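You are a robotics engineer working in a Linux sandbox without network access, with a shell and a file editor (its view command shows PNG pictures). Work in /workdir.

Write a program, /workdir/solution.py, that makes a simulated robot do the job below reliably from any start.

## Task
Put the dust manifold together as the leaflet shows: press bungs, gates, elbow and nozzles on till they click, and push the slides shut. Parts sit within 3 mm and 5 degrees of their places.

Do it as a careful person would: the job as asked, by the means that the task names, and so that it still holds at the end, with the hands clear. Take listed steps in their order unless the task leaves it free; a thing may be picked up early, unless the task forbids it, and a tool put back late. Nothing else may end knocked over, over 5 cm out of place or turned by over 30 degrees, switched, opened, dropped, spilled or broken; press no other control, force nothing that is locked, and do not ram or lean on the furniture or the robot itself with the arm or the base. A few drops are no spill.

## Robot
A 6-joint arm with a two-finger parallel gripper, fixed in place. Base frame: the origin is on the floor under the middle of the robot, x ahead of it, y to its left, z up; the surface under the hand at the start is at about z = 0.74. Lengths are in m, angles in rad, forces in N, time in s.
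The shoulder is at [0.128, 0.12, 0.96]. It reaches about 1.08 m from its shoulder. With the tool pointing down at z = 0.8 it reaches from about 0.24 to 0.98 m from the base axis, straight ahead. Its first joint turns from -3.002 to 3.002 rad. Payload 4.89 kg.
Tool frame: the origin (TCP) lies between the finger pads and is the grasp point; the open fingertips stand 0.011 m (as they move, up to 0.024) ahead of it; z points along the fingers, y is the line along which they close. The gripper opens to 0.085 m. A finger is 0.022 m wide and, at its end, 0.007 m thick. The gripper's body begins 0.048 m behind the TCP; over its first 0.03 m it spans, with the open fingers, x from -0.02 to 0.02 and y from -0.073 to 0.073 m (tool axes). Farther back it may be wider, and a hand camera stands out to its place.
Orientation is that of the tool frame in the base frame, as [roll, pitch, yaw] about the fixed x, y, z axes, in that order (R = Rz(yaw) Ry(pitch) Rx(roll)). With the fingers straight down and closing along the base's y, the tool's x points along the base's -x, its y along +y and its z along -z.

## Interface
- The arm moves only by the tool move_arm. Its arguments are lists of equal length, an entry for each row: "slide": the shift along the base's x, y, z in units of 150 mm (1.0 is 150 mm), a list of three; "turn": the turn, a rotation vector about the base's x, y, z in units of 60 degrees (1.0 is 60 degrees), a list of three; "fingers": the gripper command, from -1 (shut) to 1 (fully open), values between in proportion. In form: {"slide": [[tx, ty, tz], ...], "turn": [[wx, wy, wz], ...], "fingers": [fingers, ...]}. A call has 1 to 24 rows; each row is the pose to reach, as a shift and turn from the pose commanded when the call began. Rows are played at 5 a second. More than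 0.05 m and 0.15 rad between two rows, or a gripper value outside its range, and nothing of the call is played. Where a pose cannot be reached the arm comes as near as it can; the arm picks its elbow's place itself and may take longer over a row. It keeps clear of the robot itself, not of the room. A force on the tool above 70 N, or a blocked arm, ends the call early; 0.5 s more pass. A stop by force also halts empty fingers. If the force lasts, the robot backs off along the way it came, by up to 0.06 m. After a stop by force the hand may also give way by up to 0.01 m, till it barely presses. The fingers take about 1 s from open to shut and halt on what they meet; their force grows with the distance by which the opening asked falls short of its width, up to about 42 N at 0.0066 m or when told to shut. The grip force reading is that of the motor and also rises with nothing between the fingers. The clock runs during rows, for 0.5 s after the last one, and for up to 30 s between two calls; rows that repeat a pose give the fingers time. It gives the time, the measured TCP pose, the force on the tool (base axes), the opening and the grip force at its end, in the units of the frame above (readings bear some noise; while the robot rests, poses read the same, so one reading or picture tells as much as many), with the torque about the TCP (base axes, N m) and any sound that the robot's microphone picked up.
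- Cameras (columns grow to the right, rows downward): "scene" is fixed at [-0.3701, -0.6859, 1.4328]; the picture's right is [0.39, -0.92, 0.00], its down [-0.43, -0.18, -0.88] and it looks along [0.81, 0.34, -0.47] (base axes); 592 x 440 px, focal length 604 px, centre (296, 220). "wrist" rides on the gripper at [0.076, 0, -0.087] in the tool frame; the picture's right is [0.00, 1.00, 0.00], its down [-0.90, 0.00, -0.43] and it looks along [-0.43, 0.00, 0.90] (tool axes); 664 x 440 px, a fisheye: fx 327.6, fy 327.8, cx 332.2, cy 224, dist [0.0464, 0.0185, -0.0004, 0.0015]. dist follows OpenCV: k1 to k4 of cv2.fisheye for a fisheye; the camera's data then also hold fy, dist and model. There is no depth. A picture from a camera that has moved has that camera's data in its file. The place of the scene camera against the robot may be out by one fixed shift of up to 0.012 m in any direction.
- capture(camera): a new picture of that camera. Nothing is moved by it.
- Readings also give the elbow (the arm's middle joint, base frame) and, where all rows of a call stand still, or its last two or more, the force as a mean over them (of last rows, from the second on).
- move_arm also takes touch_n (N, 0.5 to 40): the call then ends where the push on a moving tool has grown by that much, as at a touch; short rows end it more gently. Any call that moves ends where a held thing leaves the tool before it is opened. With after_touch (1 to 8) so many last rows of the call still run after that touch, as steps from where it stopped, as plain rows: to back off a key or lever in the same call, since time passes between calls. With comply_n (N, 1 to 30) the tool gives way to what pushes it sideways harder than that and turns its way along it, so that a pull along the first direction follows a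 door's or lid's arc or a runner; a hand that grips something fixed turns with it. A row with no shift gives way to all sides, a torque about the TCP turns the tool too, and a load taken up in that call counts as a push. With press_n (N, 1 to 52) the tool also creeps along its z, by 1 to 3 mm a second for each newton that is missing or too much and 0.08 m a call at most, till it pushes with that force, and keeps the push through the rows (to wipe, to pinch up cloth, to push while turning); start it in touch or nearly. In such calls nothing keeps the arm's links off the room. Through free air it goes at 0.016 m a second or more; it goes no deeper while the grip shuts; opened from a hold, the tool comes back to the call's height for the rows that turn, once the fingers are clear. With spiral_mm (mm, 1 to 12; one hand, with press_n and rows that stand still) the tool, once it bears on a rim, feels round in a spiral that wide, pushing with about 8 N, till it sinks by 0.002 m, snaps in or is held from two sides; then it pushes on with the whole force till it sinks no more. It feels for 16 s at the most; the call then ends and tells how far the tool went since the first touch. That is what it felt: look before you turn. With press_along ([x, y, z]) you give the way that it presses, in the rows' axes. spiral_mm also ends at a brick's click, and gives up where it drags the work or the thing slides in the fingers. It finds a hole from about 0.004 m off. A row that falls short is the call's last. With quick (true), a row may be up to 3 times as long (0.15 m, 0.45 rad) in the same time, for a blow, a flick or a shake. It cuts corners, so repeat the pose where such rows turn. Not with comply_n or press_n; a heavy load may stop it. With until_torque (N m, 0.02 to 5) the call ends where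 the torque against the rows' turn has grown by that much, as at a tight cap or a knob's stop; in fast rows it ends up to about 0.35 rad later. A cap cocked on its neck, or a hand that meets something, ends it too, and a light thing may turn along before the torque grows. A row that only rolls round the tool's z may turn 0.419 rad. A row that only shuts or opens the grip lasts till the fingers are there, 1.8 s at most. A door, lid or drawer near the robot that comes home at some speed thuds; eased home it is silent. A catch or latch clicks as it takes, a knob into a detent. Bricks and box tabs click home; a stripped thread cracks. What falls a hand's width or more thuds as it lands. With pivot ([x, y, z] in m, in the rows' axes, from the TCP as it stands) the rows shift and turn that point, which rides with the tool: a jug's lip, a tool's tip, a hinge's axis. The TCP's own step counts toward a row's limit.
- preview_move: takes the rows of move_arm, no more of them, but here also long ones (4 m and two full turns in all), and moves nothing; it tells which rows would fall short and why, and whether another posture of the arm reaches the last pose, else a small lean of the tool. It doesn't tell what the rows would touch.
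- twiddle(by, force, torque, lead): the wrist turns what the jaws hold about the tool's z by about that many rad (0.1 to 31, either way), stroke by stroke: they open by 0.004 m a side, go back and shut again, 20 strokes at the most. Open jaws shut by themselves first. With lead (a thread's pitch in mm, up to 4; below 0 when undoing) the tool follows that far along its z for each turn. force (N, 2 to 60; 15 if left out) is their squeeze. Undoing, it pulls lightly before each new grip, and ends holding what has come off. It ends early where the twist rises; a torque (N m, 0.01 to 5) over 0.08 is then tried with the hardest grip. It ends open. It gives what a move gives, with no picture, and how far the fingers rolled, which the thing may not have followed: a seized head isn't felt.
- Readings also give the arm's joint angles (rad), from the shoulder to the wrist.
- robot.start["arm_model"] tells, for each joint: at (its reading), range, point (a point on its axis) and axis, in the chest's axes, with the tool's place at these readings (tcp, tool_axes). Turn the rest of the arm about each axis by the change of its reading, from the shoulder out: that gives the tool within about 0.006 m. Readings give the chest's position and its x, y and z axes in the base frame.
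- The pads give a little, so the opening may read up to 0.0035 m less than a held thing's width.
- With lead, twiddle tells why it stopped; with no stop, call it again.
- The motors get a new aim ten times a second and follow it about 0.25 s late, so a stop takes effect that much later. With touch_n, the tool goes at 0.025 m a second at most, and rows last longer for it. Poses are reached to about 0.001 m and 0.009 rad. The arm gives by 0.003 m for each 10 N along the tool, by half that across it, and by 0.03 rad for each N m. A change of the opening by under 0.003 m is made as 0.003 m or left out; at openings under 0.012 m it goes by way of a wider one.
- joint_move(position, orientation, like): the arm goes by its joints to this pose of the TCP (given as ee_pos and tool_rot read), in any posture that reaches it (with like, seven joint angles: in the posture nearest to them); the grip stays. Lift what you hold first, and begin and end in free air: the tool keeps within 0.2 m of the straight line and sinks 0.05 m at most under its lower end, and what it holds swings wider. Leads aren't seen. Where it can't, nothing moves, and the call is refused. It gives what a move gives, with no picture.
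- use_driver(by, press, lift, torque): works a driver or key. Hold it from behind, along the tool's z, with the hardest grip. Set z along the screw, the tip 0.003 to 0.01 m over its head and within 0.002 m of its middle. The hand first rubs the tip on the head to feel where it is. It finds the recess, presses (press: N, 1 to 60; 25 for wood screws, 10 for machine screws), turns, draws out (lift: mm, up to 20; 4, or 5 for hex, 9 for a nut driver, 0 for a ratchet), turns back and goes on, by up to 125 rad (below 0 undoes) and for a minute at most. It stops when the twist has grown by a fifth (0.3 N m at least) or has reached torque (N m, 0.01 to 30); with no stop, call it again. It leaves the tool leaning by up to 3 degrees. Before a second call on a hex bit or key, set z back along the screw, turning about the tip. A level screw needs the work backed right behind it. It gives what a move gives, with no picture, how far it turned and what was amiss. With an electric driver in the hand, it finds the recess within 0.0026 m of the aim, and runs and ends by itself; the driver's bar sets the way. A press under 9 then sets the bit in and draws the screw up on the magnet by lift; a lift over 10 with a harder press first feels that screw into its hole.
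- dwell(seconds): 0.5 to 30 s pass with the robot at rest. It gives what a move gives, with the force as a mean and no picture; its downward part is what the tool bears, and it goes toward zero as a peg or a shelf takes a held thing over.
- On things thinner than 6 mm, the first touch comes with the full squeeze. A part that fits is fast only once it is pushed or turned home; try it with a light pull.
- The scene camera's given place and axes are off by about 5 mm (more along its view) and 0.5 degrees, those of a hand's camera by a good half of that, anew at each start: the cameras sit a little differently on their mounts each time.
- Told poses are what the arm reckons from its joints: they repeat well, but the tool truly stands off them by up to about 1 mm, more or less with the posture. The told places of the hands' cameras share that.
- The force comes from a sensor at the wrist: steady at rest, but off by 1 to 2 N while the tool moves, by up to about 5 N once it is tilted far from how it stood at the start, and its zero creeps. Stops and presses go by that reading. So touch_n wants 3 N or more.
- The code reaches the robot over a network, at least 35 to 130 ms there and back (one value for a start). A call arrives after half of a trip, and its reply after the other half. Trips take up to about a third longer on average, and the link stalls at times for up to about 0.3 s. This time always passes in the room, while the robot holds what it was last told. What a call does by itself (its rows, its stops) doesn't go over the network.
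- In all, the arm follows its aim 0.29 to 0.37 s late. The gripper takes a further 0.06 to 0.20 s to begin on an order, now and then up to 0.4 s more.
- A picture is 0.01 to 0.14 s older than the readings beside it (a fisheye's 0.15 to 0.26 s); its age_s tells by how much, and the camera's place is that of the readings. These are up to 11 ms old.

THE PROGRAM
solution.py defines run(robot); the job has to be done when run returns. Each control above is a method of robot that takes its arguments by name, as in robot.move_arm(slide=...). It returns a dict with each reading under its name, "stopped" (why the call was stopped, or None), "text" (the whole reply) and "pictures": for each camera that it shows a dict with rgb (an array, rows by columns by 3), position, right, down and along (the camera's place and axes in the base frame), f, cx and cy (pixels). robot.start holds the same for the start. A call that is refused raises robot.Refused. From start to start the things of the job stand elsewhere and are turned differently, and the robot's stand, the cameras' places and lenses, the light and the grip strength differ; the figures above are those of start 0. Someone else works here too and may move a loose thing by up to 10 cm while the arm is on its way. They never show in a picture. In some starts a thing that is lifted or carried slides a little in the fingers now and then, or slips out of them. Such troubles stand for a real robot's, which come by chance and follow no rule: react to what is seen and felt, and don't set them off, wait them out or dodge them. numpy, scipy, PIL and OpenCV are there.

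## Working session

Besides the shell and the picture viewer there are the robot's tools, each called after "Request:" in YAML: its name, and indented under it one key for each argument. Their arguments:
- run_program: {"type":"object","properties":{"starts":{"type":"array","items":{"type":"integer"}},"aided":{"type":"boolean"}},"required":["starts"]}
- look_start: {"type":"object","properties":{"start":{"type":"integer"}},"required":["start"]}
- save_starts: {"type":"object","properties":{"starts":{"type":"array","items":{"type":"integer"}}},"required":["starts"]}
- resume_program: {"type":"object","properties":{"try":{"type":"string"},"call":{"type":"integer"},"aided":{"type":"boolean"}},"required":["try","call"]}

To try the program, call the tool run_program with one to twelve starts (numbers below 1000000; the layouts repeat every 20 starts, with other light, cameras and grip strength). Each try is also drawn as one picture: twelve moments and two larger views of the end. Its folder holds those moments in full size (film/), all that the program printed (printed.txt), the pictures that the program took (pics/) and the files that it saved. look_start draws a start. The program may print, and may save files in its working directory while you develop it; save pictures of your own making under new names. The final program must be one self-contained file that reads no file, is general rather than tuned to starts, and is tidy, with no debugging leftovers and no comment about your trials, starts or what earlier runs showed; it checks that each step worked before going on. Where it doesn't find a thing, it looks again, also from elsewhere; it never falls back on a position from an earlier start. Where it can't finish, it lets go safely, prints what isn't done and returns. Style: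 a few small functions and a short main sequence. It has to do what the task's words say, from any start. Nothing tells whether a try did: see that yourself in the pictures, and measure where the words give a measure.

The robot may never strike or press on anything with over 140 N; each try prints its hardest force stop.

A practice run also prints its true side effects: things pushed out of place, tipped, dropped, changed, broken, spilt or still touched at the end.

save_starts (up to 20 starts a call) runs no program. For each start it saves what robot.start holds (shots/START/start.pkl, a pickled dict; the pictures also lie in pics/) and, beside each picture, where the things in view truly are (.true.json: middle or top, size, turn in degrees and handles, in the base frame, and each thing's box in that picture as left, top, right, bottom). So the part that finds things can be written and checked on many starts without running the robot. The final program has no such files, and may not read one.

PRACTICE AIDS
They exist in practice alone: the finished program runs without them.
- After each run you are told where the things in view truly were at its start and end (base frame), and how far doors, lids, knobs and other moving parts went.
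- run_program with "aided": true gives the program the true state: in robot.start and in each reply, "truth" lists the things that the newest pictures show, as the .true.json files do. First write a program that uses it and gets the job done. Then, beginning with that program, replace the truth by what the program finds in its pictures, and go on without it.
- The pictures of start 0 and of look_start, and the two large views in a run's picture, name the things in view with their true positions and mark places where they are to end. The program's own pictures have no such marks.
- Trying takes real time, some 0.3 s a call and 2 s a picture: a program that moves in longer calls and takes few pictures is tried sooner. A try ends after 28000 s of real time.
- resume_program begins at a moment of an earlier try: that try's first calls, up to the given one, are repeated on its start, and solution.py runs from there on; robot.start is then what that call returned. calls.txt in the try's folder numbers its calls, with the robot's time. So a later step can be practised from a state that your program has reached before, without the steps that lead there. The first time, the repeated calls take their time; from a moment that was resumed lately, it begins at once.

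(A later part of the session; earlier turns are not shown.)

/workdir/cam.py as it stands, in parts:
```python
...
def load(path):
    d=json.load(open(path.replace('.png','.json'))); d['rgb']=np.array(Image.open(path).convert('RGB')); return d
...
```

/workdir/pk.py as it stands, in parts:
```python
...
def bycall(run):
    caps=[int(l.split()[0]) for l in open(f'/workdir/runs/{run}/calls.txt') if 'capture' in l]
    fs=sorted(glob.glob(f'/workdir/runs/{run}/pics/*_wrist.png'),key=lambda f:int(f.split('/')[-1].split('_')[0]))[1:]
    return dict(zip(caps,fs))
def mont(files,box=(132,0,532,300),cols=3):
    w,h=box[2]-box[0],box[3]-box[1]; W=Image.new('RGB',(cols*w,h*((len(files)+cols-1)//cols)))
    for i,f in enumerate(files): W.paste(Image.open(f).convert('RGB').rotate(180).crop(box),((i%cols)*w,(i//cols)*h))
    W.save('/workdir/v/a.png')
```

```bash
cd /workdir; cat vision.py; cat devlog.py
```

```text
"""Assembles the dust manifold: bungs, rings, gates, elbow, slides and nozzles.

Lengths are in mm and poses are 4x4 matrices in the base frame.  A part's frame has its
origin under its middle, z up, x along the row of spigots and y away from the labels.
"""
from dataclasses import dataclass, field, replace
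from operator import itemgetter

import cv2
import numpy as np
from scipy.spatial.transform import Rotation


# ------------------------------------------------------------------ poses

def shift(x=0.0, y=0.0, z=0.0):
    pose = np.eye(4)
    pose[:3, 3] = x, y, z
    return pose


def twist(step):
    """The pose for a shift step[:3] and a rotation vector step[3:]."""
    pose = shift(*step[:3])
    pose[:3, :3] = Rotation.from_rotvec(step[3:]).as_matrix()
    return pose


def untwist(pose):
    return np.r_[pose[:3, 3], Rotation.from_matrix(pose[:3, :3]).as_rotvec()]


def spin(degrees):
    return twist([0, 0, 0, 0, 0, np.radians(degrees)])


def lean(degrees):
    return twist([0, 0, 0, np.radians(degrees), 0, 0])


def gap(pose, other):
    return np.linalg.norm((pose - other)[:3, 3])


def at_height(pose, z):
    return shift(z=z - pose[2, 3]) @ pose


def heading(pose):
    return np.degrees(np.arctan2(pose[1, 0], pose[0, 0]))


def apply(pose, points):
    return np.asarray(points) @ pose[:3, :3].T + pose[:3, 3]


def unit(vectors):
    return vectors / np.maximum(np.linalg.norm(vectors, axis=-1, keepdims=True), 1e-9)


inv, first = np.linalg.inv, itemgetter(0)


# ------------------------------------------------------------------ shapes

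def circle(radius, x=0.0, y=0.0, z=0.0):
    angle = np.linspace(0, 2 * np.pi, 48, endpoint=False)
    return np.c_[x + radius * np.cos(angle), y + radius * np.sin(angle), np.full(48, z)]


def lathe(*profile):
    return np.vstack([circle(radius, z=z) for radius, z in profile])


def block(xs, ys, zs):
    return np.array([(x, y, z) for x in xs for y in ys for z in zs], float)


def bend(degrees, radius, ahead=0.0):
    """A section of the elbow's pipe, so far round its bend."""
    turn = shift(24, 0, 26) @ twist([0, 0, 0, 0, np.radians(degrees), 0]) @ shift(-24, 0, ahead)
    return apply(turn, circle(radius))


@dataclass(eq=False)
class Shape:
    name: str
    colour: str
    solids: list                                # convex pieces that make up its outline
    bores: list = field(default_factory=list)   # rims that are darker inside than outside
    period: float = 0                           # degrees after which it repeats; 0 if round
    grip: np.ndarray = None                     # the fingertips' place; they close along its x
    width: float = 0                            # the opening at which they hold it
    face: "Shape" = None                        # what shows of it once fitted, if not all

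    @property
    def middle(self):
        points = np.vstack(self.solids + self.bores)
        return (points.min(0) + points.max(0)) / 2

    @property
    def height(self):
        return np.vstack(self.solids)[:, 2].max()


def nozzle_shape(colour, radius, bore):
    solids = [lathe((19.5, 0), (19.5, 13)), lathe((24.8, 13), (24.8, 22.7)),
              lathe((radius + 0.6, 23), (radius + 0.2, 53), (radius - 0.8, 58.7))]
    return Shape(f"{colour} nozzle", colour, solids, grip=shift(z=26), width=2 * radius + 1,
                 face=Shape("mouth", colour, [], [circle(bore, z=58.7)]))


def gate_shape(colour):
    return Shape(f"{colour} gate", colour, [block((-27.75, 27.75), (-27.75, 27.75), (0.2, 39.7))],
                 [circle(20.4, z=39.8)], 90, shift(z=22), 56)


TABLE = 740
SPIGOT_XS = (-126, -42, 42, 126)
HOLES = ((-84, 57), (0, 57))
BOARD_HEIGHT, MANIFOLD_HEIGHT, SPIGOT_HEIGHT = 19, 50, 22

SPIGOT = Shape("spigot", "black", [], [circle(17.3, z=SPIGOT_HEIGHT)])
HOLE = Shape("hole", "black", [], [circle(14.45)])
MANIFOLD = Shape("manifold", "black", [], [SPIGOT.bores[0] + (x, 0, 0) for x in SPIGOT_XS]
                 + [HOLE.bores[0] + (x, y, 0) for x, y in HOLES], 360)
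BUNG = Shape("bung", "orange",
             [lathe((13.8, 0), (13.8, 12)), lathe((18.8, 12), (18.8, 24.3), (17.3, 25.9))],
             grip=shift(z=15), width=38)
RING = Shape("ring", "black", [lathe((26.8, 0.4), (26.8, 7.6))], grip=shift(22, 0, 5), width=8.6)
GATES = [gate_shape(colour) for colour in ("red", "blue", "yellow")]
NOZZLES = [nozzle_shape("red", 15.5, 13.4), nozzle_shape("blue", 12.3, 9.8),
           nozzle_shape("yellow", 18.0, 15.4)]
HANDLE = Shape("handle", "pale", [block((-21.7, 21.7), (-13.7, -0.3), [17.7])], period=360)
SLIDE = Shape("slide", "pale", HANDLE.solids + [block((-21.75, 21.75), (0, 60.8), [4.6])],
              period=360, grip=shift(0, -13, 3), width=44, face=HANDLE)
ELBOW = Shape("elbow", "grey",
              [lathe((24.3, 0), (24.3, 25.6)), np.vstack([bend(90, 24.3, 0.7), bend(90, 24.3, 15.7)])]
              + [np.vstack([bend(a, 22), bend(a + 15, 22)]) for a in range(0, 90, 15)],
              period=360, grip=shift(z=28) @ spin(90), width=44)
PARTS = [BUNG, RING, SLIDE, ELBOW, *GATES, *NOZZLES]


def outline(shape, eye, spacing=2.5):
    """Points and tangents, in the shape's frame, along its outline as seen from eye."""
    if not shape.solids:
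        return np.zeros((0, 3)), np.zeros((0, 3))
    along = unit(shape.middle - eye)
    right = unit(np.cross(along, [0.8, 0.6, 0.01]))
    across = np.array([right, np.cross(along, right)]).T * np.linalg.norm(shape.middle - eye)

    def flat(points):
        return (points - eye) @ across / ((points - eye) @ along)[:, None]

    hulls = [solid[cv2.convexHull(np.float32(flat(solid)), returnPoints=False)[:, 0]]
             for solid in shape.solids]
    corners = [flat(hull) for hull in hulls]
    sides = [np.roll(corner, -1, 0) - corner for corner in corners]
    points, tangents = [], []
    for i, hull in enumerate(hulls):
        way = np.r_[0, np.linalg.norm(sides[i], axis=1).cumsum()]
        place = np.interp(np.arange(spacing / 2, way[-1], spacing), way, np.arange(len(way)))
        edge = (np.roll(hull, -1, 0) - hull)[place.astype(int)]
        spot = hull[place.astype(int)] + edge * (place % 1)[:, None]
        seen, free = flat(spot), np.ones(len(spot), bool)
        for j in set(range(len(hulls))) - {i}:
            normal = unit(sides[j][:, ::-1] * [1, -1])
            outside = (seen @ normal.T - (corners[j] * normal).sum(1)).max(1)
            free &= outside > (0.2 if j < i else -0.2)
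        points.append(spot[free])
        tangents.append(unit(edge[free]))
    return np.vstack(points), np.vstack(tangents)


def top_rims(shape):
    """Points round the top of each of the shape's pieces."""
    above = shape.middle + (0, 0, 1000)
    return np.vstack([outline(replace(shape, solids=[solid]), above)[0] * (1, 1, 0)
                      + (0, 0, solid[:, 2].max()) for solid in shape.solids])


# ------------------------------------------------------------------ pictures

def fingertip(opening):
    """How far the fingertips stand ahead of the TCP."""
    return np.sqrt(57.15 ** 2 - (opening / 2 - 4.9) ** 2) - 32.4


def sample(image, pixels):
    pixels = np.float32(pixels)
    flat = pixels.reshape(len(pixels), -1, 2)
    values = cv2.remap(image, flat[..., 0], flat[..., 1], cv2.INTER_LINEAR,
                       borderMode=cv2.BORDER_REPLICATE)
    return values.reshape(pixels.shape[:-1] + image.shape[2:])


# Each colour's log(red / green) and log(blue / green), less those of the kit's wood.
TINTS = {"red": (0.62, 0.1), "blue": (-0.42, 0.58), "yellow": (0.15, -0.55), "orange": (0.4, -0.22),
         "grey": (-0.16, 0.3)}


class View:
    """A picture with its camera's model, and the tool's pose when it was taken."""

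    def __init__(self, picture, tool=None, opening=None, mount=np.eye(4), wood=None):
        self.rgb = cv2.GaussianBlur(np.float32(picture["rgb"]), (0, 0), 0.6)
        self.brightness = np.log(self.rgb.mean(2) + 8)
        smooth = np.log(cv2.GaussianBlur(self.rgb, (0, 0), 0.7) + 6)
        self.chroma = smooth[..., [0, 2]] - smooth[..., [1]]
        self.told = shift(*np.multiply(picture["position"], 1000))
        axes = np.array([picture["right"], picture["down"], picture["along"]]).T
        self.told[:3, :3] = Rotation.from_matrix(axes).as_matrix()
        self.camera = self.told @ mount
        self.focal = np.array([picture["f"], picture.get("fy", picture["f"])])
        self.centre = np.array([picture["cx"], picture["cy"]])
        self.fisheye = picture.get("dist") if picture.get("model") == "fisheye" else None
        self.tool, self.wood, self.maps = tool, wood, {}
        self.clear = np.zeros(self.brightness.shape, np.float32)
        self.clear[4:-4, 4:-4] = 1
        if tool is not None:
            self.mask_gripper(opening)

    def mask_gripper(self, opening):
        half, tip = opening / 2, fingertip(opening)
        for side in (np.array([1, 1, 1]), np.array([1, -1, 1])):
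            for piece in (block((-12, 12), (half - 0.7, half + 9), (tip - 40, tip + 1)),
                          block((-10, 10), (half + 7, half + 18), (tip - 40, tip - 7)),
                          block((-20, 20), (half - 0.7, half + 22), (tip - 50, tip - 37)),
                          block((-20, 20), (half + 15, half + 42), (-55, tip - 36)),
                          block((-22, 22), (0, half + 22), (-65, -48))):
                pixels = self.project(apply(self.tool, piece * side))
                cv2.fillConvexPoly(self.clear, cv2.convexHull(np.int32(pixels.round())), 0)
        self.clear = cv2.erode(self.clear, np.ones((3, 3)))

    def distort(self, angle):
        return angle * (1 + sum(k * angle ** (2 * i + 2) for i, k in enumerate(self.fisheye)))

    def project(self, points):
        local = apply(inv(self.camera), points)
        if self.fisheye is None:
            return self.centre + self.focal * local[..., :2] / np.maximum(local[..., 2:], 1e-3)
        angle = np.arctan2(np.linalg.norm(local[..., :2], axis=-1), local[..., 2])
        return self.centre + self.focal * unit(local[..., :2]) * self.distort(angle)[..., None]

    def scale(self, point):
        """Pixels per mm at a point."""
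        return self.focal[0] / np.linalg.norm(point - self.camera[:3, 3])

    def on_level(self, pixel, z):
        """The point at height z that the wrist camera sees at a pixel."""
        offset = (pixel - self.centre) / self.focal
        angles = np.linspace(0, 1.5, 600)
        angle = np.interp(np.linalg.norm(offset), self.distort(angles), angles)
        ray = self.camera[:3, :3] @ np.r_[unit(offset) * np.sin(angle), np.cos(angle)]
        return self.camera[:3, 3] + ray * (z - self.camera[2, 3]) / min(ray[2], -0.05)

    def trace(self, pose, points, tangents):
        """Pixels and outward normals of a shape's edge points."""
        pixels = self.project(apply(pose, points))
        along = unit(self.project(apply(pose, points + 0.1 * tangents)) - pixels)
        return pixels, along[:, ::-1] * [1, -1]

    def likeness(self, colour):
        """For each pixel, from 0 to 1, how well it goes with a part of that colour."""
        if colour not in self.maps:
            if colour == "black":
                around = cv2.morphologyEx(self.brightness, cv2.MORPH_CLOSE, np.ones((75, 75)))
                like = (around - self.brightness - 0.4) / 0.4
            elif colour == "pale":
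                own = cv2.GaussianBlur(self.chroma, (0, 0), 0.8) - self.wood
                like = np.minimum(0.01 - own[..., 0], 0.2 - own[..., 1]) / 0.05
            else:
                tint = np.array(TINTS[colour])
                own = self.chroma - self.wood
                share = own @ tint / (tint @ tint)
                stray = np.abs(own @ (tint[::-1] * [1, -1])) / (tint @ tint)
                like = (np.minimum(share, 1.4) - 1.7 * stray - 0.15) / 0.35
            self.maps[colour] = np.float32(np.clip(like, 0, 1))
        return self.maps[colour]


# ------------------------------------------------------------------ fitting shapes to pictures

def edge_offsets(view, pixels, normals, reach, colour):
    """How far along each normal the edge lies; nan where there is none.

    The edge leads out of the colour, or from dark to bright if no colour is given."""
    steps = np.arange(-reach - 2.5, reach + 2.51, 0.25)
    line = pixels[:, None] + steps[:, None] * normals[:, None]
    rgb = sum(sample(view.rgb, line + k * normals[:, None, ::-1] * [1, -1]) for k in (-1, 0, 1)) / 3
    slope = np.linalg.norm(rgb[:, 11:-7] - rgb[:, 7:-11], axis=2)
    before, peak, after = slope[:, :-2], slope[:, 1:-1], slope[:, 2:]
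    inside = sample(view.likeness(colour) if colour else -2 * view.brightness, line)
    agrees = np.clip(inside[:, 2:-18] - inside[:, 18:-2], -1, 1)
    steps = steps[10:-10]
    score = np.sqrt(peak) * (agrees + 0.1) * np.exp(-0.5 * (steps / reach) ** 2)
    score *= (peak >= before) & (peak > after) & (peak > 2.5)
    rows, best = np.arange(len(pixels)), score.argmax(1)
    before, peak, after = before[rows, best], peak[rows, best], after[rows, best]
    offsets = steps[best] + 0.125 * (before - after) / np.minimum(before - 2 * peak + after, -1e-6)
    return np.where(score[rows, best] > 0, offsets, np.nan)


def match(shape, pose, view, reach):
    """A function that gives the misses, in pixels, between a posed shape and the edges found.

    Also gives how many of the shape's edge points are in view."""
    groups = [(*outline(shape, apply(inv(pose), view.camera[:3, 3])), shape.colour)]
    groups += [(rim, unit(np.roll(rim, 1, 0) - np.roll(rim, -1, 0)), None) for rim in shape.bores]
    rows, in_view = [np.zeros((0, 7))], 0
    for points, tangents, colour in groups:
        if not len(points):
            continue
        pixels, normals = view.trace(pose, points, tangents)
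        offsets = edge_offsets(view, pixels, normals, reach, colour)
        clear = sample(view.clear, pixels) > 0.99
        found = np.c_[points, pixels + offsets[:, None] * normals, normals]
        rows.append(found[clear & np.isfinite(offsets)])
        in_view += clear.sum()
    points, edges, normals = np.split(np.vstack(rows), [3, 5], axis=1)
    return lambda at: ((view.project(apply(at, points)) - edges) * normals).sum(1), in_view


def solve(misses, spread, start, scale):
    """Robust least squares; each unknown is expected within its spread of zero."""
    free = np.flatnonzero(spread)
    spread, x = np.asarray(spread, float), start.copy()
    for _ in range(4):
        miss = misses(x)
        slopes = np.array([(misses(x + 1e-3 * spread * (np.arange(len(x)) == i)) - miss) / 1e-3
                           for i in free])
        weighted = slopes / (1 + (miss / scale) ** 2)
        strain = x[free] / spread[free]
        pull = 1 / (1 + (strain / 2) ** 2)
        x[free] -= spread[free] * np.linalg.solve(weighted @ slopes.T + np.diag(pull),
                                                  weighted @ miss + pull * strain)
    return x


def fit(shape, pose, view, spread, reaches=(5, 3, 2, 1.5)):
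    """Moves a shape onto its edges.  Gives the pose and the share of edge points that fit."""
    spread = np.array(spread, float) * [1, 1, 1, 1, 1, shape.period > 0]
    there, back, step = pose @ shift(*shape.middle), shift(*-shape.middle), np.zeros(6)
    for reach in reaches:
        misses, in_view = match(shape, there @ twist(step) @ back, view, reach)
        step = solve(lambda x: misses(there @ twist(x) @ back), spread, step, reach / 3)
    pose = there @ twist(step) @ back
    return pose, (np.abs(misses(pose)) < 1).sum() / max(in_view, 40)


STANDING = (10, 10, 0, 0, 0, 0.2)       # the spreads for a thing on a known level
WIDE_SEARCH = (9, 6, 4, 3, 2, 1.5)      # the reaches for one whose place is less sure


def contrast(shape, pose, view, shifts):
    """How well the shape's outline parts its colour from the rest, for each shift in pixels."""
    pixels, normals = view.trace(pose, *outline(shape, apply(inv(pose), view.camera[:3, 3]), 5))
    like, line = view.likeness(shape.colour), pixels + shifts[:, None]
    clear = sample(view.clear, line)
    step = sample(like, line - 3 * normals) - sample(like, line + 3 * normals)
    return (step * clear).sum(1) / np.maximum(clear.sum(1), 0.8 * len(pixels))


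def line_up(shape, poses, view, reach):
    """The best of some rough poses, moved sideways by up to reach mm to cover its colour."""
    middle = apply(poses[0], shape.middle)
    reach = round(reach * view.scale(middle) / 2) * 2
    shifts = np.mgrid[-reach:reach + 1:2, -reach:reach + 1:2].reshape(2, -1).T
    scores = np.array([contrast(shape, pose, view, shifts) for pose in poses])
    best, where = np.unravel_index(scores.argmax(), scores.shape)
    moved = view.on_level(view.project(middle) + shifts[where], middle[2])
    return shift(*moved - middle) @ poses[best]


def locate(shape, pose, view, spread):
    """Fits a part; gives its pose and a score up to 1 for how well outline and colour agree."""
    pose, share = fit(shape, pose, view, spread)
    return pose, share * contrast(shape, pose, view, np.zeros((1, 2)))[0]


def spots(shape, view):
    """The pixels round which the shape's colour gathers; for a ring, those that it encloses."""
    size = view.focal[0] * 22 / (view.camera[2, 3] - TABLE - 40)
    like = view.likeness(shape.colour)
    if shape is RING:
        patches = [cv2.connectedComponentsWithStats(np.uint8(like < limit), connectivity=4)
                   for limit in (0.4, 0.9)]
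        return [middle for _, _, stats, middles in patches
                for area, middle in zip(stats[:, 4], middles) if 0.2 < area / size ** 2 < 4]
    blur = cv2.GaussianBlur(like * view.clear, (0, 0), size)
    rows, columns = np.nonzero((blur == cv2.dilate(blur, np.ones((15, 15)))) & (blur > 0.1))
    return np.c_[columns, rows]


def detect(shape, view, level, yaw):
    """Scores and poses of the shape, best first.

    level(point) gives the height of the surface there, or None where no part can stand."""
    found, back = [], shift(*-shape.middle)
    for pixel in spots(shape, view):
        z = level(view.on_level(pixel, TABLE + BOARD_HEIGHT + shape.middle[2]))
        if z is None:
            continue
        place = shift(*view.on_level(pixel, z + shape.middle[2]))
        turns = np.arange(-shape.period / 2, shape.period / 2, 9) if shape.period else [0]
        pose = line_up(shape, [place @ spin(yaw + turn) @ back for turn in turns], view, 18)
        ways = [pose, pose @ inv(back) @ spin(180) @ back][:1 + (shape.period == 360)]
        found.append(max((locate(shape, way, view, STANDING)[::-1] for way in ways), key=first))
    return sorted(found, key=first, reverse=True)


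def dark_spots(view, xs, ys, z, radius):
    """A map of the level z that is high where a dark opening of that radius lies."""
    cell = xs[1] - xs[0]
    pixels = view.project(np.stack(np.broadcast_arrays(xs, ys[:, None], z), -1))
    level = cv2.GaussianBlur(sample(view.brightness, pixels), (0, 0), 1)
    around = [np.roll(level, np.int32(np.round(step[:2] / cell)), (0, 1))
              for step in circle(1.5 * radius)[::6]]
    inside = cv2.GaussianBlur(level, (0, 0), 0.3 * radius / cell)
    return np.clip(np.sort(around, 0)[1] - inside, 0, 0.7) / 0.7 * sample(view.clear, pixels)


def guess_manifold(view, top):
    """A score up to 1 and a rough pose for the manifold's pattern of spigots and holes."""
    xs, ys = np.arange(-300, 1200, 3.0), np.arange(-1050, 1050, 3.0)
    spigots = dark_spots(view, xs, ys, top + SPIGOT_HEIGHT, 17.3)
    holes = dark_spots(view, xs, ys, top, 14.5)
    pattern = [(spigots, (x, 0, 0)) for x in SPIGOT_XS] + [(holes, (*at, 0)) for at in HOLES]
    best = (-1, None)
    for yaw in range(0, 360, 2):
        score = sum(np.roll(image, -np.int32(np.round(apply(spin(yaw), at)[1::-1] / 3)), (0, 1))
                    for image, at in pattern) / len(pattern)
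        row, column = np.unravel_index(score.argmax(), score.shape)
        if score[row, column] > best[0]:
            best = (score[row, column], shift(xs[column], ys[row], top) @ spin(yaw))
    return best


def calibrate(views, manifold):
    """The wrist camera's offset on its mount and the manifold's pose, from turned views.

    The manifold's height is taken as given."""
    spread, x = [4, 4, 4, 0.01, 0.01, 0.01, 10, 10, 0, 0, 0, 0.1], np.zeros(12)

    def place(step):
        for view in views:
            view.camera = view.told @ twist(step[:6])
        return manifold @ twist(step[6:])

    def all_misses(step):
        pose = place(step)
        return np.concatenate([misses(pose) for misses in matches])

    place(x)
    seen = [fit(MANIFOLD, manifold, view, (10, 10, 5, 0, 0, 0.1), (14, 9, 5, 3, 2))[0]
            for view in views]
    for reach in (3, 2, 1.5):
        matches = [match(MANIFOLD, pose, view, reach)[0] for pose, view in zip(seen, views)]
        x = solve(all_misses, spread, solve(all_misses, spread, x, 3 * reach - 4), 0.6)
        seen = [place(x)] * len(views)
    return twist(x[:6]), place(x), np.mean(np.abs(all_misses(x)) < 1)


# DEV-ONLY BELOW
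import pickle, os
CALLS = [0]
def show(p):
    u = untwist(p)
    return "[%.1f %.1f %.1f | %.1f %.1f %.1f]" % (*u[:3], *np.degrees(u[3:]))
def log(*a):
    with open('log.txt', 'a') as f: print(*a, file=f)
def trace(arm, poses, options, reply):
    CALLS[0] += 1
    log('   #%d t%.0f n%d' % (CALLS[0], reply['time'], len(poses)), np.round(arm.pose[:3, 3], 1), 'off', np.round((arm.pose - arm.aim)[:3, 3], 1), 'F', np.round(arm.force, 1),
        'w%.1f/%.0f g%.0f s%.0f' % (arm.opening, arm.asked, reply['gripper_force'], stretch(arm.pose)), options or '', reply.get('heard', ''), (arm.stopped or '')[11:50],
        reply['text'][:120].replace('\n', ' ') if 'spiral_mm' in options or 'short' in reply['text'] else '')
def keep(arm, picture):
    CALLS[0] += 1
    n = len([f for f in os.listdir('.') if f.startswith('k_')]) + 1
    log('   #%d pic %d' % (CALLS[0], n))
    pickle.dump(({k: v for k, v in picture.items() if k != 'rgb'}, arm.pose, arm.opening, arm.mount, arm.wood), open('k_%03d.pkl' % n, 'wb'))
def save_state(bench, step):
    log('=====', step.part.name, 'call', CALLS[0], 'manifold', show(bench.manifold))
    pickle.dump((bench.manifold, bench.arm.mount, bench.arm.wood, bench.skyline), open('state_%d.pkl' % CALLS[0], 'wb'))
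def resumed(robot, path):
    arm = Arm(robot)
    m, arm.mount, arm.wood, skyline = pickle.load(open(path, 'rb'))
    bench = Bench(arm, m); bench.skyline = skyline
    return bench
```

```bash
cd /workdir; cut -c1-200 runs/033_start104/log.txt | head -90; ls runs/033_start104 runs/033_start104/pics | head -60
```

```text
   #1 t834 n3 [ 961.   -79.3 1001.6] off [-0.1 -0.1  0. ] F [-0.6  0.5  0.1] w85.1/97 g0 s802    
   #2 t838 n14 [ 867.7 -286.8  950.1] off [-0.2 -0.3 -0.2] F [-0.4  0.6  0.1] w85.1/97 g0 s782    
   #3 t839 n3 [ 867.8 -286.6  950.2] off [-0.1 -0.1 -0.1] F [-0.6  0.3  0.3] w85.1/85 g0 s782    
   #4 t842 n11 [ 868.  -286.6  906.4] off [ 0.1 -0.1 -0.3] F [-0.7  0.6  0.6] w85.1/85 g0 s770 {'touch_n': 4}   
   #5 t845 n3 [ 869.5 -289.   918.5] off [ 1.6 -2.5 11.8] F [ 4.7 -4.1 13.2] w29.7/28 g18 s770    
   #6 t848 n3 [ 872.3 -291.4  926.8] off [0. 0. 0.] F [-0.6  0.3  0.4] w42.0/42 g0 s770    
   #7 t849 n2 [ 867.2 -286.9  929.9] off [0. 0. 0.] F [-0.6  0.4  0.1] w42.0/42 g0 s774    
   #8 t853 n14 [ 868.5 -286.3  950.8] off [0.5 0.1 0.4] F [-0.4  0.8  0.1] w42.0/42 g0 s783    
   #9 t855 n3 [ 868.5 -286.3  950.7] off [0.5 0.1 0.3] F [-0.6  0.8 -0. ] w85.1/85 g0 s783    
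   #10 t858 n11 [ 868.7 -286.1  906.4] off [ 0.6  0.3 -0.3] F [-0.2  0.8  0.4] w85.1/85 g0 s771 {'touch_n': 4}   
   #11 t860 n3 [ 868.5 -286.5  909.1] off [ 0.4 -0.1  2.4] F [-0.4  0.7  2.4] w38.5/0 g35 s771    
TROUBLE the fingers missed it
   #12 pic 1
   #13 t862 n3 [ 868.3 -286.4  907.2] off [ 0.2 -0.   0.5] F [-0.7  0.6  0.8] w51.1/50 g0 s770    
   #14 t863 n2 [ 868.2 -286.3  937.9] off [ 0.1  0.1 -0.1] F [-0.4  0.2 -0.1] w51.1/50 g0 s778    
find blue nozzle []
   #15 t864 n1 [ 868.1 -286.1  953.5] off [0.  0.2 0.4] F [-0.6  0.4  0.1] w51.1/50 g0 s783    
   #16 t867 n8 [ 961.9  -79.1 1001.7] off [0.4 0.3 0.1] F [-0.2  0.1  0. ] w85.1/85 g0 s803    
   #17 pic 2
   #18 t870 n9 [ 802.6 -280.9 1002. ] off [-0.1 -0.  -0.2] F [-0.4  0.2 -0.1] w85.1/85 g0 s739    
   #19 pic 3
   #20 t872 n9 [ 605.6 -479.2 1002.3] off [0.3 0.1 0. ] F [-0.3  0.6  0.1] w85.1/85 g0 s676    
   #21 pic 4
find blue nozzle []
   #22 t877 n16 [ 991.8 -136.1  995.7] off [-0.3  0.1 -0.3] F [-0.5  0.8 -0.2] w85.1/85 g0 s800    
   #23 pic 5
   #24 t880 n8 [ 859.6 -341.6 1003.2] off [-0.2 -0.   0.4] F [-0.6  0.2  0.6] w85.1/85 g0 s804    
   #25 pic 6
   #26 t882 n9 [ 669.2 -542.5 1002.9] off [0.1 0.3 0.5] F [-0.7  0.6 -0.1] w85.1/85 g0 s760    
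   #27 pic 7
find blue nozzle []
   #28 t887 n18 [ 928.9  -18.8 1002.3] off [-0.2  0.1 -0.3] F [-0.8  0.5  0.8] w85.1/85 g0 s803    
   #29 pic 8
   #30 t890 n9 [ 739.1 -217.9 1002.6] off [ 0.1 -0.4  0.2] F [-0.8  0.8  0.4] w85.1/85 g0 s664    
   #31 pic 9
   #32 t893 n9 [ 541.5 -416.5 1002.6] off [ 0.  -0.5  0.2] F [-0.5  0.5  0.4] w85.1/85 g0 s596    
   #33 pic 10
find blue nozzle []
TROUBLE it is nowhere to be seen
   #34 pic 11
   #35 t895 n3 [ 541.7 -416.3 1002.5] off [ 0.2 -0.3  0.1] F [-0.4  0.5  0.4] w85.1/97 g0 s596    
   #36 t896 n1 [ 541.7 -416.3 1002.5] off [ 0.2 -0.3  0.1] F [-0.5  0.6  0.4] w85.1/97 g0 s596    
   #37 t897 n3 [ 541.7 -416.3 1002.5] off [ 0.2 -0.3  0.1] F [-0.5  0.6  0.3] w85.1/97 g0 s596    
   #38 t901 n14 [ 868.1 -286.1  949.9] off [ 0.2  0.3 -0.3] F [-0.4  0.4  0.2] w85.1/97 g0 s781    
   #39 t902 n3 [ 867.9 -286.2  950.1] off [-0.   0.2 -0.1] F [-0.3  0.4  0.6] w85.1/85 g0 s781    
   #40 t905 n11 [ 868.  -286.5  906.8] off [ 0.1 -0.  -0. ] F [-0.6  0.2  0.4] w85.1/85 g0 s769 {'touch_n': 4}   
   #41 t907 n3 [ 870.2 -288.9  912.2] off [ 2.3 -2.4  5.4] F [ 3.5 -2.7  5.8] w51.1/28 g36 s771    
   #42 t910 n3 [ 871.2 -289.6  913.8] off [0. 0. 0.] F [-0.2  0.3  0.1] w63.3/63 g0 s771    
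   #43 t911 n2 [ 867.9 -286.7  943.3] off [0. 0. 0.] F [-0.5  0.3  0.2] w63.3/63 g0 s780    
   #44 t915 n14 [ 868.2 -286.2  950.3] off [0.3 0.2 0. ] F [-0.2  0.6  0.4] w63.3/63 g0 s782    
   #45 t916 n3 [ 868.3 -286.1  950.3] off [0.4 0.3 0. ] F [-0.4  0.5  0.2] w85.1/85 g0 s782    
   #46 t919 n11 [ 868.1 -286.2  906.6] off [ 0.2  0.2 -0.2] F [-0.1  0.6  0.4] w85.1/85 g0 s770 {'touch_n': 4}   
   #47 t922 n3 [ 868.  -286.2  907.5] off [0.1 0.2 0.7] F [-0.6  0.4  1. ] w38.8/0 g37 s771    
TROUBLE the fingers missed it
   #48 pic 12
   #49 t924 n3 [ 868.  -286.1  907.1] off [0.1 0.3 0.3] F [-0.6  0.2  0.5] w50.4/51 g0 s771    
   #50 t925 n2 [ 867.9 -286.   938.1] off [-0.   0.3  0.1] F [-0.9  0.6 -0.1] w50.4/51 g0 s778    
find blue nozzle []
   #51 t926 n1 [ 868.  -286.1  952.9] off [ 0.1  0.2 -0.1] F [-0.7  0.3  0.1] w50.4/51 g0 s783    
   #52 t928 n8 [ 961.3  -79.1 1001.7] off [-0.1  0.3  0.1] F [-0.3  0.5  0.2] w85.1/85 g0 s802    
   #53 pic 13
   #54 t931 n9 [ 803.1 -281.4 1002.4] off [ 0.3 -0.4  0.1] F [-0.1  0.7 -0.2] w85.1/85 g0 s741    
   #55 pic 14
   #56 t934 n9 [ 605.  -479.4 1002.3] off [-0.2 -0.   0. ] F [-0.3  0.6  0. ] w85.1/85 g0 s677    
   #57 pic 15
find blue nozzle []
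   #58 t938 n16 [ 992.1 -135.6  995.8] off [-0.   0.5 -0.3] F [-0.6  1.1  0.2] w85.1/85 g0 s800    
   #59 pic 16
   #60 t941 n8 [ 860.1 -341.5 1003. ] off [0.2 0.  0.2] F [-0.4 -0.2  0.2] w85.1/85 g0 s803    
   #61 pic 17
   #62 t944 n9 [ 668.8 -542.2 1002.8] off [-0.2  0.5  0.4] F [-0.6  0.6  0.2] w85.1/85 g0 s758    
   #63 pic 18
find blue nozzle []
   #64 t949 n18 [ 929.1  -18.3 1002.6] off [-0.   0.5 -0. ] F [-0.4  0.4  0.1] w85.1/85 g0 s803    
   #65 pic 19
   #66 t951 n9 [ 738.7 -217.5 1001.6] off [-0.2 -0.1 -0.6] F [-1.1 -0.1  0.3] w85.1/85 g0 s663    
   #67 pic 20
   #68 t954 n9 [ 541.8 -416.3 1002.6] off [ 0.3 -0.3  0.2] F [-0.4  0.9  0.5] w85.1/85 g0 s595    
   #69 pic 21
find blue nozzle []
TROUBLE it is nowhere to be seen
   #70 pic 22
   #71 t956 n3 [ 542.  -416.  1002.5] off [ 0.5 -0.   0.1] F [-0.5  0.7  0.4] w85.1/97 g0 s595    
   #72 t957 n1 [ 542.  -416.  1002.5] off [ 0.5 -0.   0.1] F [-0.6  0.7  0.5] w85.1/97 g0 s595    
   #73 t958 n3 [ 542.  -416.  1002.5] off [ 0.5 -0.   0.1] F [-0.6  0.7  0.5] w85.1/97 g0 s595    
   #74 t962 n14 [ 868.2 -286.1  949.8] off [ 0.2  0.3 -0.4] F [-1.1  0.7  0.2] w85.1/97 g0 s783    
   #75 t964 n3 [ 868.1 -286.3  950. ] off [ 0.1  0.1 -0.2] F [-0.8  0.4  0.2] w85.1/85 g0 s783    
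   #76 t966 n11 [ 868.2 -286.3  906.9] off [0.2 0.1 0.1] F [-0.6  0.1  0.1] w85.1/85 g0 s771 {'touch_n': 4}   
   #77 t969 n3 [ 867.9 -286.1  910. ] off [-0.1  0.3  3.2] F [-1.3  0.8  3.3] w24.1/28 g2 s769    
   #78 t971 n3 [ 867.9 -286.   910.3] off [-0.1  0.4  3.5] F [-0.8  0.3  0.6] w36.7/36 g0 s770    
runs/033_start104:
calls.txt
film
film.png
k_001.pkl
k_002.pkl
k_003.pkl
k_004.pkl
k_005.pkl
k_006.pkl
k_007.pkl
k_008.pkl
k_009.pkl
k_010.pkl
k_011.pkl
k_012.pkl
k_013.pkl
k_014.pkl
k_015.pkl
k_016.pkl
k_017.pkl
k_018.pkl
k_019.pkl
k_020.pkl
k_021.pkl
k_022.pkl
k_023.pkl
k_024.pkl
k_025.pkl
k_026.pkl
k_027.pkl
k_028.pkl
k_029.pkl
k_030.pkl
k_031.pkl
k_032.pkl
k_033.pkl
k_034.pkl
k_035.pkl
k_036.pkl
k_037.pkl
k_038.pkl
k_039.pkl
k_040.pkl
k_041.pkl
k_042.pkl
k_043.pkl
k_044.pkl
log.txt
pics
printed.txt
solution.py

runs/033_start104/pics:
535_wrist.json
535_wrist.png
540_wrist.json
540_wrist.png
542_wrist.json
542_wrist.png
```

```bash
cd /workdir; ls runs/033_start104/pics | grep png | tr '\n' ' '; grep -v '^find' runs/033_start104/log.txt | cut -c1-160 | grep -E 'w[0-9.]+/(28|0) |TROUBLE'; cat pk.py
```

```text
535_wrist.png 540_wrist.png 542_wrist.png 544_wrist.png 546_wrist.png 548_wrist.png 550_wrist.png 552_wrist.png 554_wrist.png 556_wrist.png 557_wrist.png 572_wrist.png 577_wrist.png 579_wrist.png 581_wrist.png 583_wrist.png 585_wrist.png 587_wrist.png 589_wrist.png 591_wrist.png 594_wrist.png 595_wrist.png 609_wrist.png 614_wrist.png 616_wrist.png 618_wrist.png 620_wrist.png 622_wrist.png 625_wrist.png 627_wrist.png 629_wrist.png 631_wrist.png 632_wrist.png 646_wrist.png 651_wrist.png 653_wrist.png 656_wrist.png 658_wrist.png 660_wrist.png 662_wrist.png 664_wrist.png 666_wrist.png 668_wrist.png 669_wrist.png    #5 t845 n3 [ 869.5 -289.   918.5] off [ 1.6 -2.5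 11.8] F [ 4.7 -4.1 13.2] w29.7/28 g18 s770    
   #11 t860 n3 [ 868.5 -286.5  909.1] off [ 0.4 -0.1  2.4] F [-0.4  0.7  2.4] w38.5/0 g35 s771    
TROUBLE the fingers missed it
TROUBLE it is nowhere to be seen
   #41 t907 n3 [ 870.2 -288.9  912.2] off [ 2.3 -2.4  5.4] F [ 3.5 -2.7  5.8] w51.1/28 g36 s771    
   #47 t922 n3 [ 868.  -286.2  907.5] off [0.1 0.2 0.7] F [-0.6  0.4  1. ] w38.8/0 g37 s771    
TROUBLE the fingers missed it
TROUBLE it is nowhere to be seen
   #77 t969 n3 [ 867.9 -286.1  910. ] off [-0.1  0.3  3.2] F [-1.3  0.8  3.3] w24.1/28 g2 s769    
   #83 t983 n3 [ 868.1 -286.3  907.3] off [0.2 0.2 0.6] F [0.6 0.8 1.4] w39.2/0 g37 s770    
TROUBLE the fingers missed it
TROUBLE it is nowhere to be seen
   #113 t1032 n3 [ 868.3 -286.6  909. ] off [ 0.4 -0.1  2.2] F [-1.   0.5  3.9] w28.3/28 g0 s770    
   #119 t1046 n3 [ 868.4 -286.3  907.4] off [0.4 0.2 0.6] F [-0.2  0.6  0.9] w38.8/0 g35 s771    
TROUBLE the fingers missed it
TROUBLE it is nowhere to be seen
from PIL import Image
import glob
def bycall(run):
    caps=[int(l.split()[0]) for l in open(f'/workdir/runs/{run}/calls.txt') if 'capture' in l]
    fs=sorted(glob.glob(f'/workdir/runs/{run}/pics/*_wrist.png'),key=lambda f:int(f.split('/')[-1].split('_')[0]))[1:]
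    return dict(zip(caps,fs))
def mont(files,box=(132,0,532,300),cols=3):
    w,h=box[2]-box[0],box[3]-box[1]; W=Image.new('RGB',(cols*w,h*((len(files)+cols-1)//cols)))
    for i,f in enumerate(files): W.paste(Image.open(f).convert('RGB').rotate(180).crop(box),((i%cols)*w,(i//cols)*h))
    W.save('/workdir/v/a.png')
```

View /workdir/runs/033_start104/film.png

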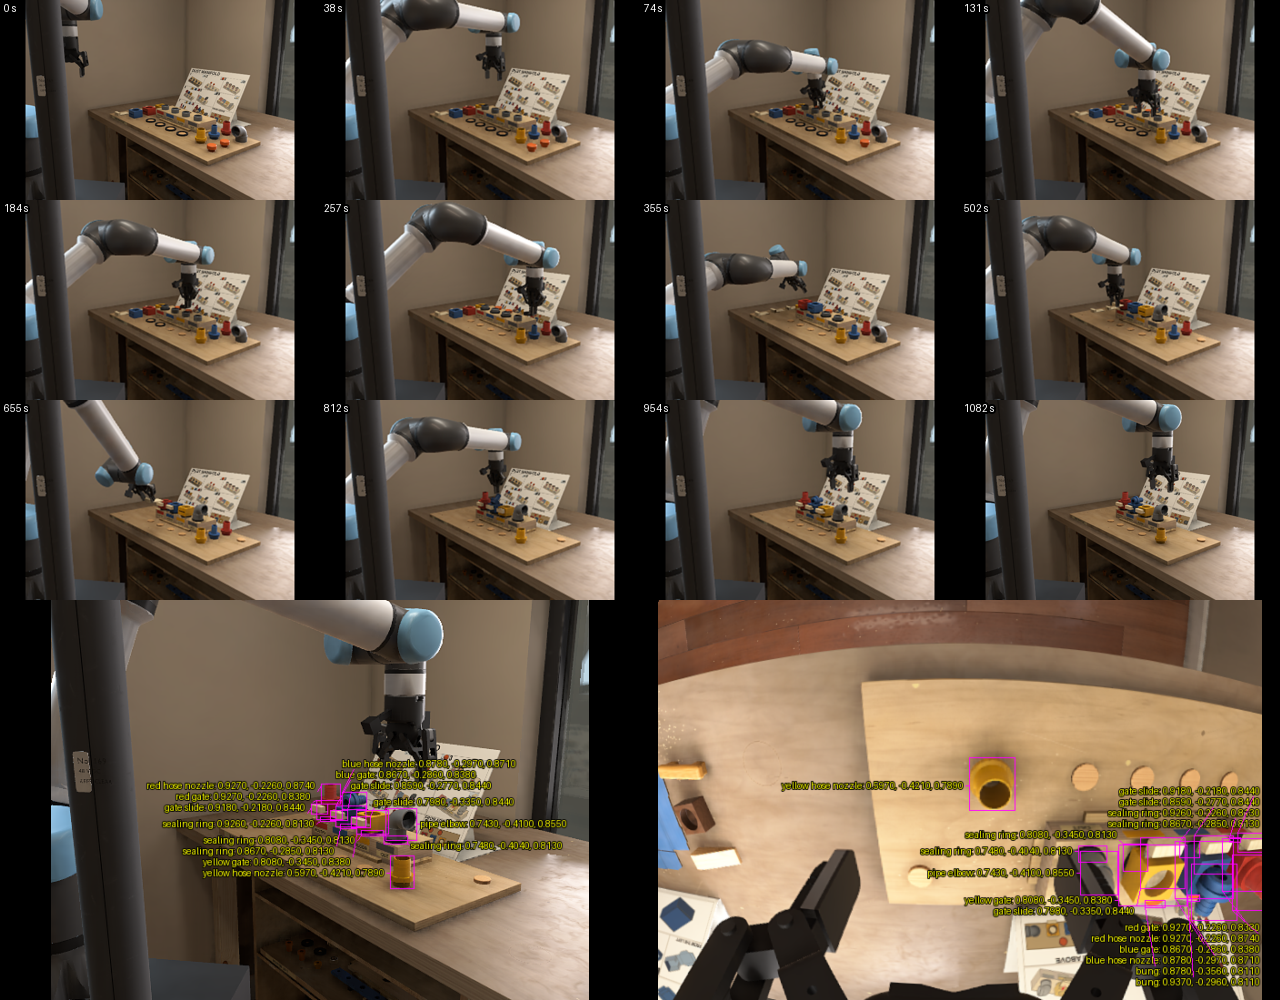

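```bash
cd /workdir; python3 -c "
from pk import *
import glob
P='/workdir/runs/033_start104/pics/'
b=bycall('029_start104'); ks=sorted(b); print(ks[-30:])
mont([P+'542_wrist.png',P+'579_wrist.png',P+'616_wrist.png',P+'653_wrist.png',P+'535_wrist.png',P+'646_wrist.png'],box=(132,70,532,370))
"; tail -5 runs/029_start104/calls.txt | cut -c1-200; ls runs/029_start104 runs/029_start104/film; grep -n '' runs/033_start104/calls.txt | sed -n '465,472p' | cut -c1-200
```

```text
[581, 583, 585, 589, 591, 593, 595, 597, 599, 601, 603, 605, 609, 611, 613, 615, 617, 619, 621, 623, 625, 629, 631, 633, 635, 637, 639, 641, 643, 645]
643 1120.2 s capture
644 1122.8 s move_arm
645 1123.1 s capture
646 1124.7 s move_arm
647 1125.7 s move_arm
runs/029_start104:
calls.txt
film
film.png
pics
printed.txt
solution.py

runs/029_start104/film:
00_0s.png
01_38s.png
02_87s.png
03_131s.png
04_184s.png
05_257s.png
06_394s.png
07_560s.png
08_691s.png
09_812s.png
10_1004s.png
11_1126s.png
465:465 828.2 s move_arm
466:466 829.2 s move_arm
467:467 830.2 s move_arm
468:468 832.6 s move_arm
469:469 833.9 s move_arm
470:470 837.5 s move_arm
471:471 838.9 s move_arm
472:472 841.9 s move_arm
```

View /workdir/v/a.png

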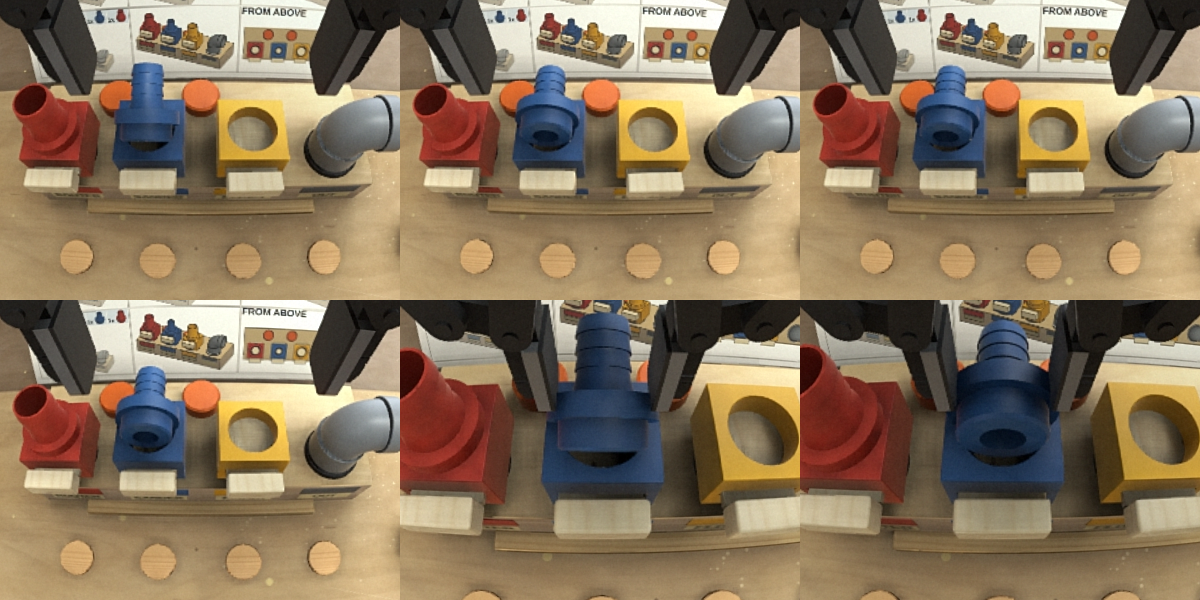

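```bash
cd /workdir; python3 -c "
from pk import *
b=bycall('029_start104'); ks=sorted(b); print([k for k in ks if k>300][:60])
import json
for k in ks:
    if k>455 and k<490: print(k,b[k], json.load(open(b[k].replace('png','json')))['position'])
P='/workdir/runs/033_start104/pics/'
print(json.load(open(P+'542_wrist.json'))['position'])
"; cat runs/029_start104/printed.txt; cat rv.py dev.py mkstate.py
```

```text
[302, 305, 316, 318, 321, 327, 330, 344, 346, 349, 358, 360, 362, 364, 367, 378, 380, 383, 389, 392, 406, 408, 411, 417, 420, 429, 431, 434, 440, 443, 469, 471, 473, 475, 477, 479, 481, 483, 485, 489, 491, 493, 495, 497, 499, 501, 503, 505, 509, 511, 513, 515, 517, 519, 521, 523, 525, 529, 531, 533]
469 /workdir/runs/029_start104/pics/522_wrist.png [0.8934, -0.0257, 1.079]
471 /workdir/runs/029_start104/pics/524_wrist.png [0.7472, -0.2279, 1.0895]
473 /workdir/runs/029_start104/pics/526_wrist.png [0.5498, -0.4264, 1.0894]
475 /workdir/runs/029_start104/pics/528_wrist.png [0.9135, -0.0799, 1.0609]
477 /workdir/runs/029_start104/pics/530_wrist.png [0.8024, -0.2873, 1.0878]
479 /workdir/runs/029_start104/pics/532_wrist.png [0.6138, -0.4894, 1.0893]
481 /workdir/runs/029_start104/pics/534_wrist.png [0.8706, 0.0338, 1.0881]
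483 /workdir/runs/029_start104/pics/537_wrist.png [0.6839, -0.1644, 1.0898]
485 /workdir/runs/029_start104/pics/539_wrist.png [0.4866, -0.3625, 1.0896]
489 /workdir/runs/029_start104/pics/543_wrist.png [0.8929, -0.0253, 1.0788]
[0.7475, -0.2278, 1.0897]
slide: the arm stopped in row 7: the held thing left the tool; the commanded pose is now the measured one
blue nozzle: the arm stopped in row 2: the held thing left the tool; the commanded pose is now the measured one
blue nozzle: it is nowhere to be seen
blue nozzle: it is nowhere to be seen
blue nozzle: it is nowhere to be seen
blue nozzle: it is nowhere to be seen
blue nozzle: it is nowhere to be seen
blue nozzle: it is nowhere to be seen
blue nozzle: it is nowhere to be seen
blue nozzle: it is nowhere to be seen
blue nozzle: it is nowhere to be seen
Not fitted: blue nozzle, yellow nozzle
# rv.py RUN pattern [radius]: crops of the pictures just before log lines matching pattern
import sys,re
exec(open('dev.py').read())
COLOURS=("red","blue","yellow")
def pics_before(run,pat):
    n=None; out=[]; step=None
    for l in open(f'runs/{run}/log.txt'):
        m=re.search(r'pic (\d+)',l)
        if m: n=int(m.group(1))
        if l.startswith('====='): step=l
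        if re.search(pat,l) : out.append((n,l.strip(),step))
    return out
def manifold_of(run,step):
    return pickle.load(open(f"runs/{run}/state_{re.search(r'call (\d+)',step).group(1)}.pkl",'rb'))[0]
import pickle,time
from PIL import Image, ImageDraw
exec(open('vision.py').read()+open('motion.py').read())
KIT=[(BUNG,335,45,0),(BUNG,335,-30,0)]+[(RING,x,0,0) for x in SPIGOT_XS]+[(GATES[0],-245,70,0),(GATES[1],-245,-20,0),(GATES[2],-245,160,0),(ELBOW,335,150,-90)]+[(SLIDE,-335,v-23.5,0) for v in(-57,48,153)]+[(NOZZLES[0],245,160,0),(NOZZLES[1],245,80,0),(NOZZLES[2],245,0,0)]
def survey(s):
    m,mount,wood,out=pickle.load(open(f'runs/011_start{s}/survey.pkl','rb'))
    return m,[View(p,t,o,mount,wood) for p,t,o in out]
def kit(m): return [(sh,m@shift(u,v-96,-50)@spin(a)) for sh,u,v,a in KIT]
def draw(view,items,k=2,gain=1.0):
    im=Image.fromarray(np.uint8(np.clip(view.rgb*gain*(0.6+0.4*view.clear[...,None]),0,255))).resize((664*k,440*k),Image.BICUBIC); d=ImageDraw.Draw(im)
    for sh,pose in items:
        pts=np.vstack([outline(sh,apply(inv(pose),view.camera[:3,3]))[0]]+sh.bores)
        for x,y in (view.project(apply(pose,pts))+.5)*k: d.point((x,y),fill=(0,255,0))
    return im.rotate(180)
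def sheet(ims,cols,name='v/a.png'):
    w,h=ims[0].size; W=Image.new('RGB',(w*cols,h*((len(ims)+cols-1)//cols)))
    for i,im in enumerate(ims): W.paste(im,((i%cols)*w,(i//cols)*h))
    W.save(name)
import glob,json
def runviews(run):
    fs=[f for f in sorted(glob.glob(f'runs/{run}/pics/*_wrist.png'),key=lambda f:int(f.split('/')[-1].split('_')[0])) if not f.endswith('/000_wrist.png')]
    ks=sorted(glob.glob(f'runs/{run}/k_*.pkl'))
    def get(n):
        p,tool,o,mount,wood=pickle.load(open(ks[n-1],'rb')); p['rgb']=np.array(Image.open(fs[n-1+len(fs)-len(ks)]).convert('RGB'))
        return View(p,tool,o,mount,wood)
    return get
def show(p):
    u = untwist(p)
    return "[%.1f %.1f %.1f | %.1f %.1f %.1f]" % (*u[:3], *np.degrees(u[3:]))
def zoom(view,items,at,r=110,k=3,extra=None):
    im=draw(view,items,k); x,y=view.project(at); x,y=(664-x)*k,(440-y)*k
    return im.crop((int(x-r*k),int(y-r*k),int(x+r*k),int(y+r*k)))
# mkstate.py RUN : calibration of a run without DEV logs, from its pictures
exec(open('dev.py').read()); exec(open('pk.py').read()); import sys
run=sys.argv[1]; files=list(bycall(run).values())
def pic(f):
    j=json.load(open(f[:-4]+'.json')); j['rgb']=np.array(Image.open(f).convert('RGB')); return j
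ref=pickle.load(open('runs/026_start51/k_001.pkl','rb')); M=inv(ref[1])@View({**ref[0],'rgb':np.zeros((440,664,3))}).told
def view(f,*a):
    p=pic(f); return View(p,View(p).told@inv(M),85,*a)
k=next(i for i,f in enumerate(files) if view(f).tool[2,3]<990)
m=guess_manifold(view(files[k-1]),809.3)[1]; m=fit(MANIFOLD,m,view(files[k-1]),(10,10,0,0,0,.1),(9,6,4,3,2))[0]
vs=[view(f) for f in files[k:k+3]]; mount,m,share=calibrate(vs,m)
w=apply(m,[(x,y,0) for x in range(-150,151,10) for y in (30,78)]); wood=np.median(sample(vs[-1].chroma,vs[-1].project(w)),0)
print(k,show(m),show(mount),share); pickle.dump((m,mount,wood,float(sys.argv[2])),open(f'runs/{run}.pkl','wb'))
```

```bash
cd /workdir; python3 -c "
from pk import *
P='/workdir/runs/033_start104/pics/'; Q='/workdir/runs/029_start104/pics/'
mont([Q+'524_wrist.png',P+'542_wrist.png'],box=(182,150,432,300),cols=2)
im=Image.open('v/a.png'); im.resize((im.width*5//2,im.height*5//2),Image.BICUBIC).save('v/a.png')
"
```

```text
(no output)
```

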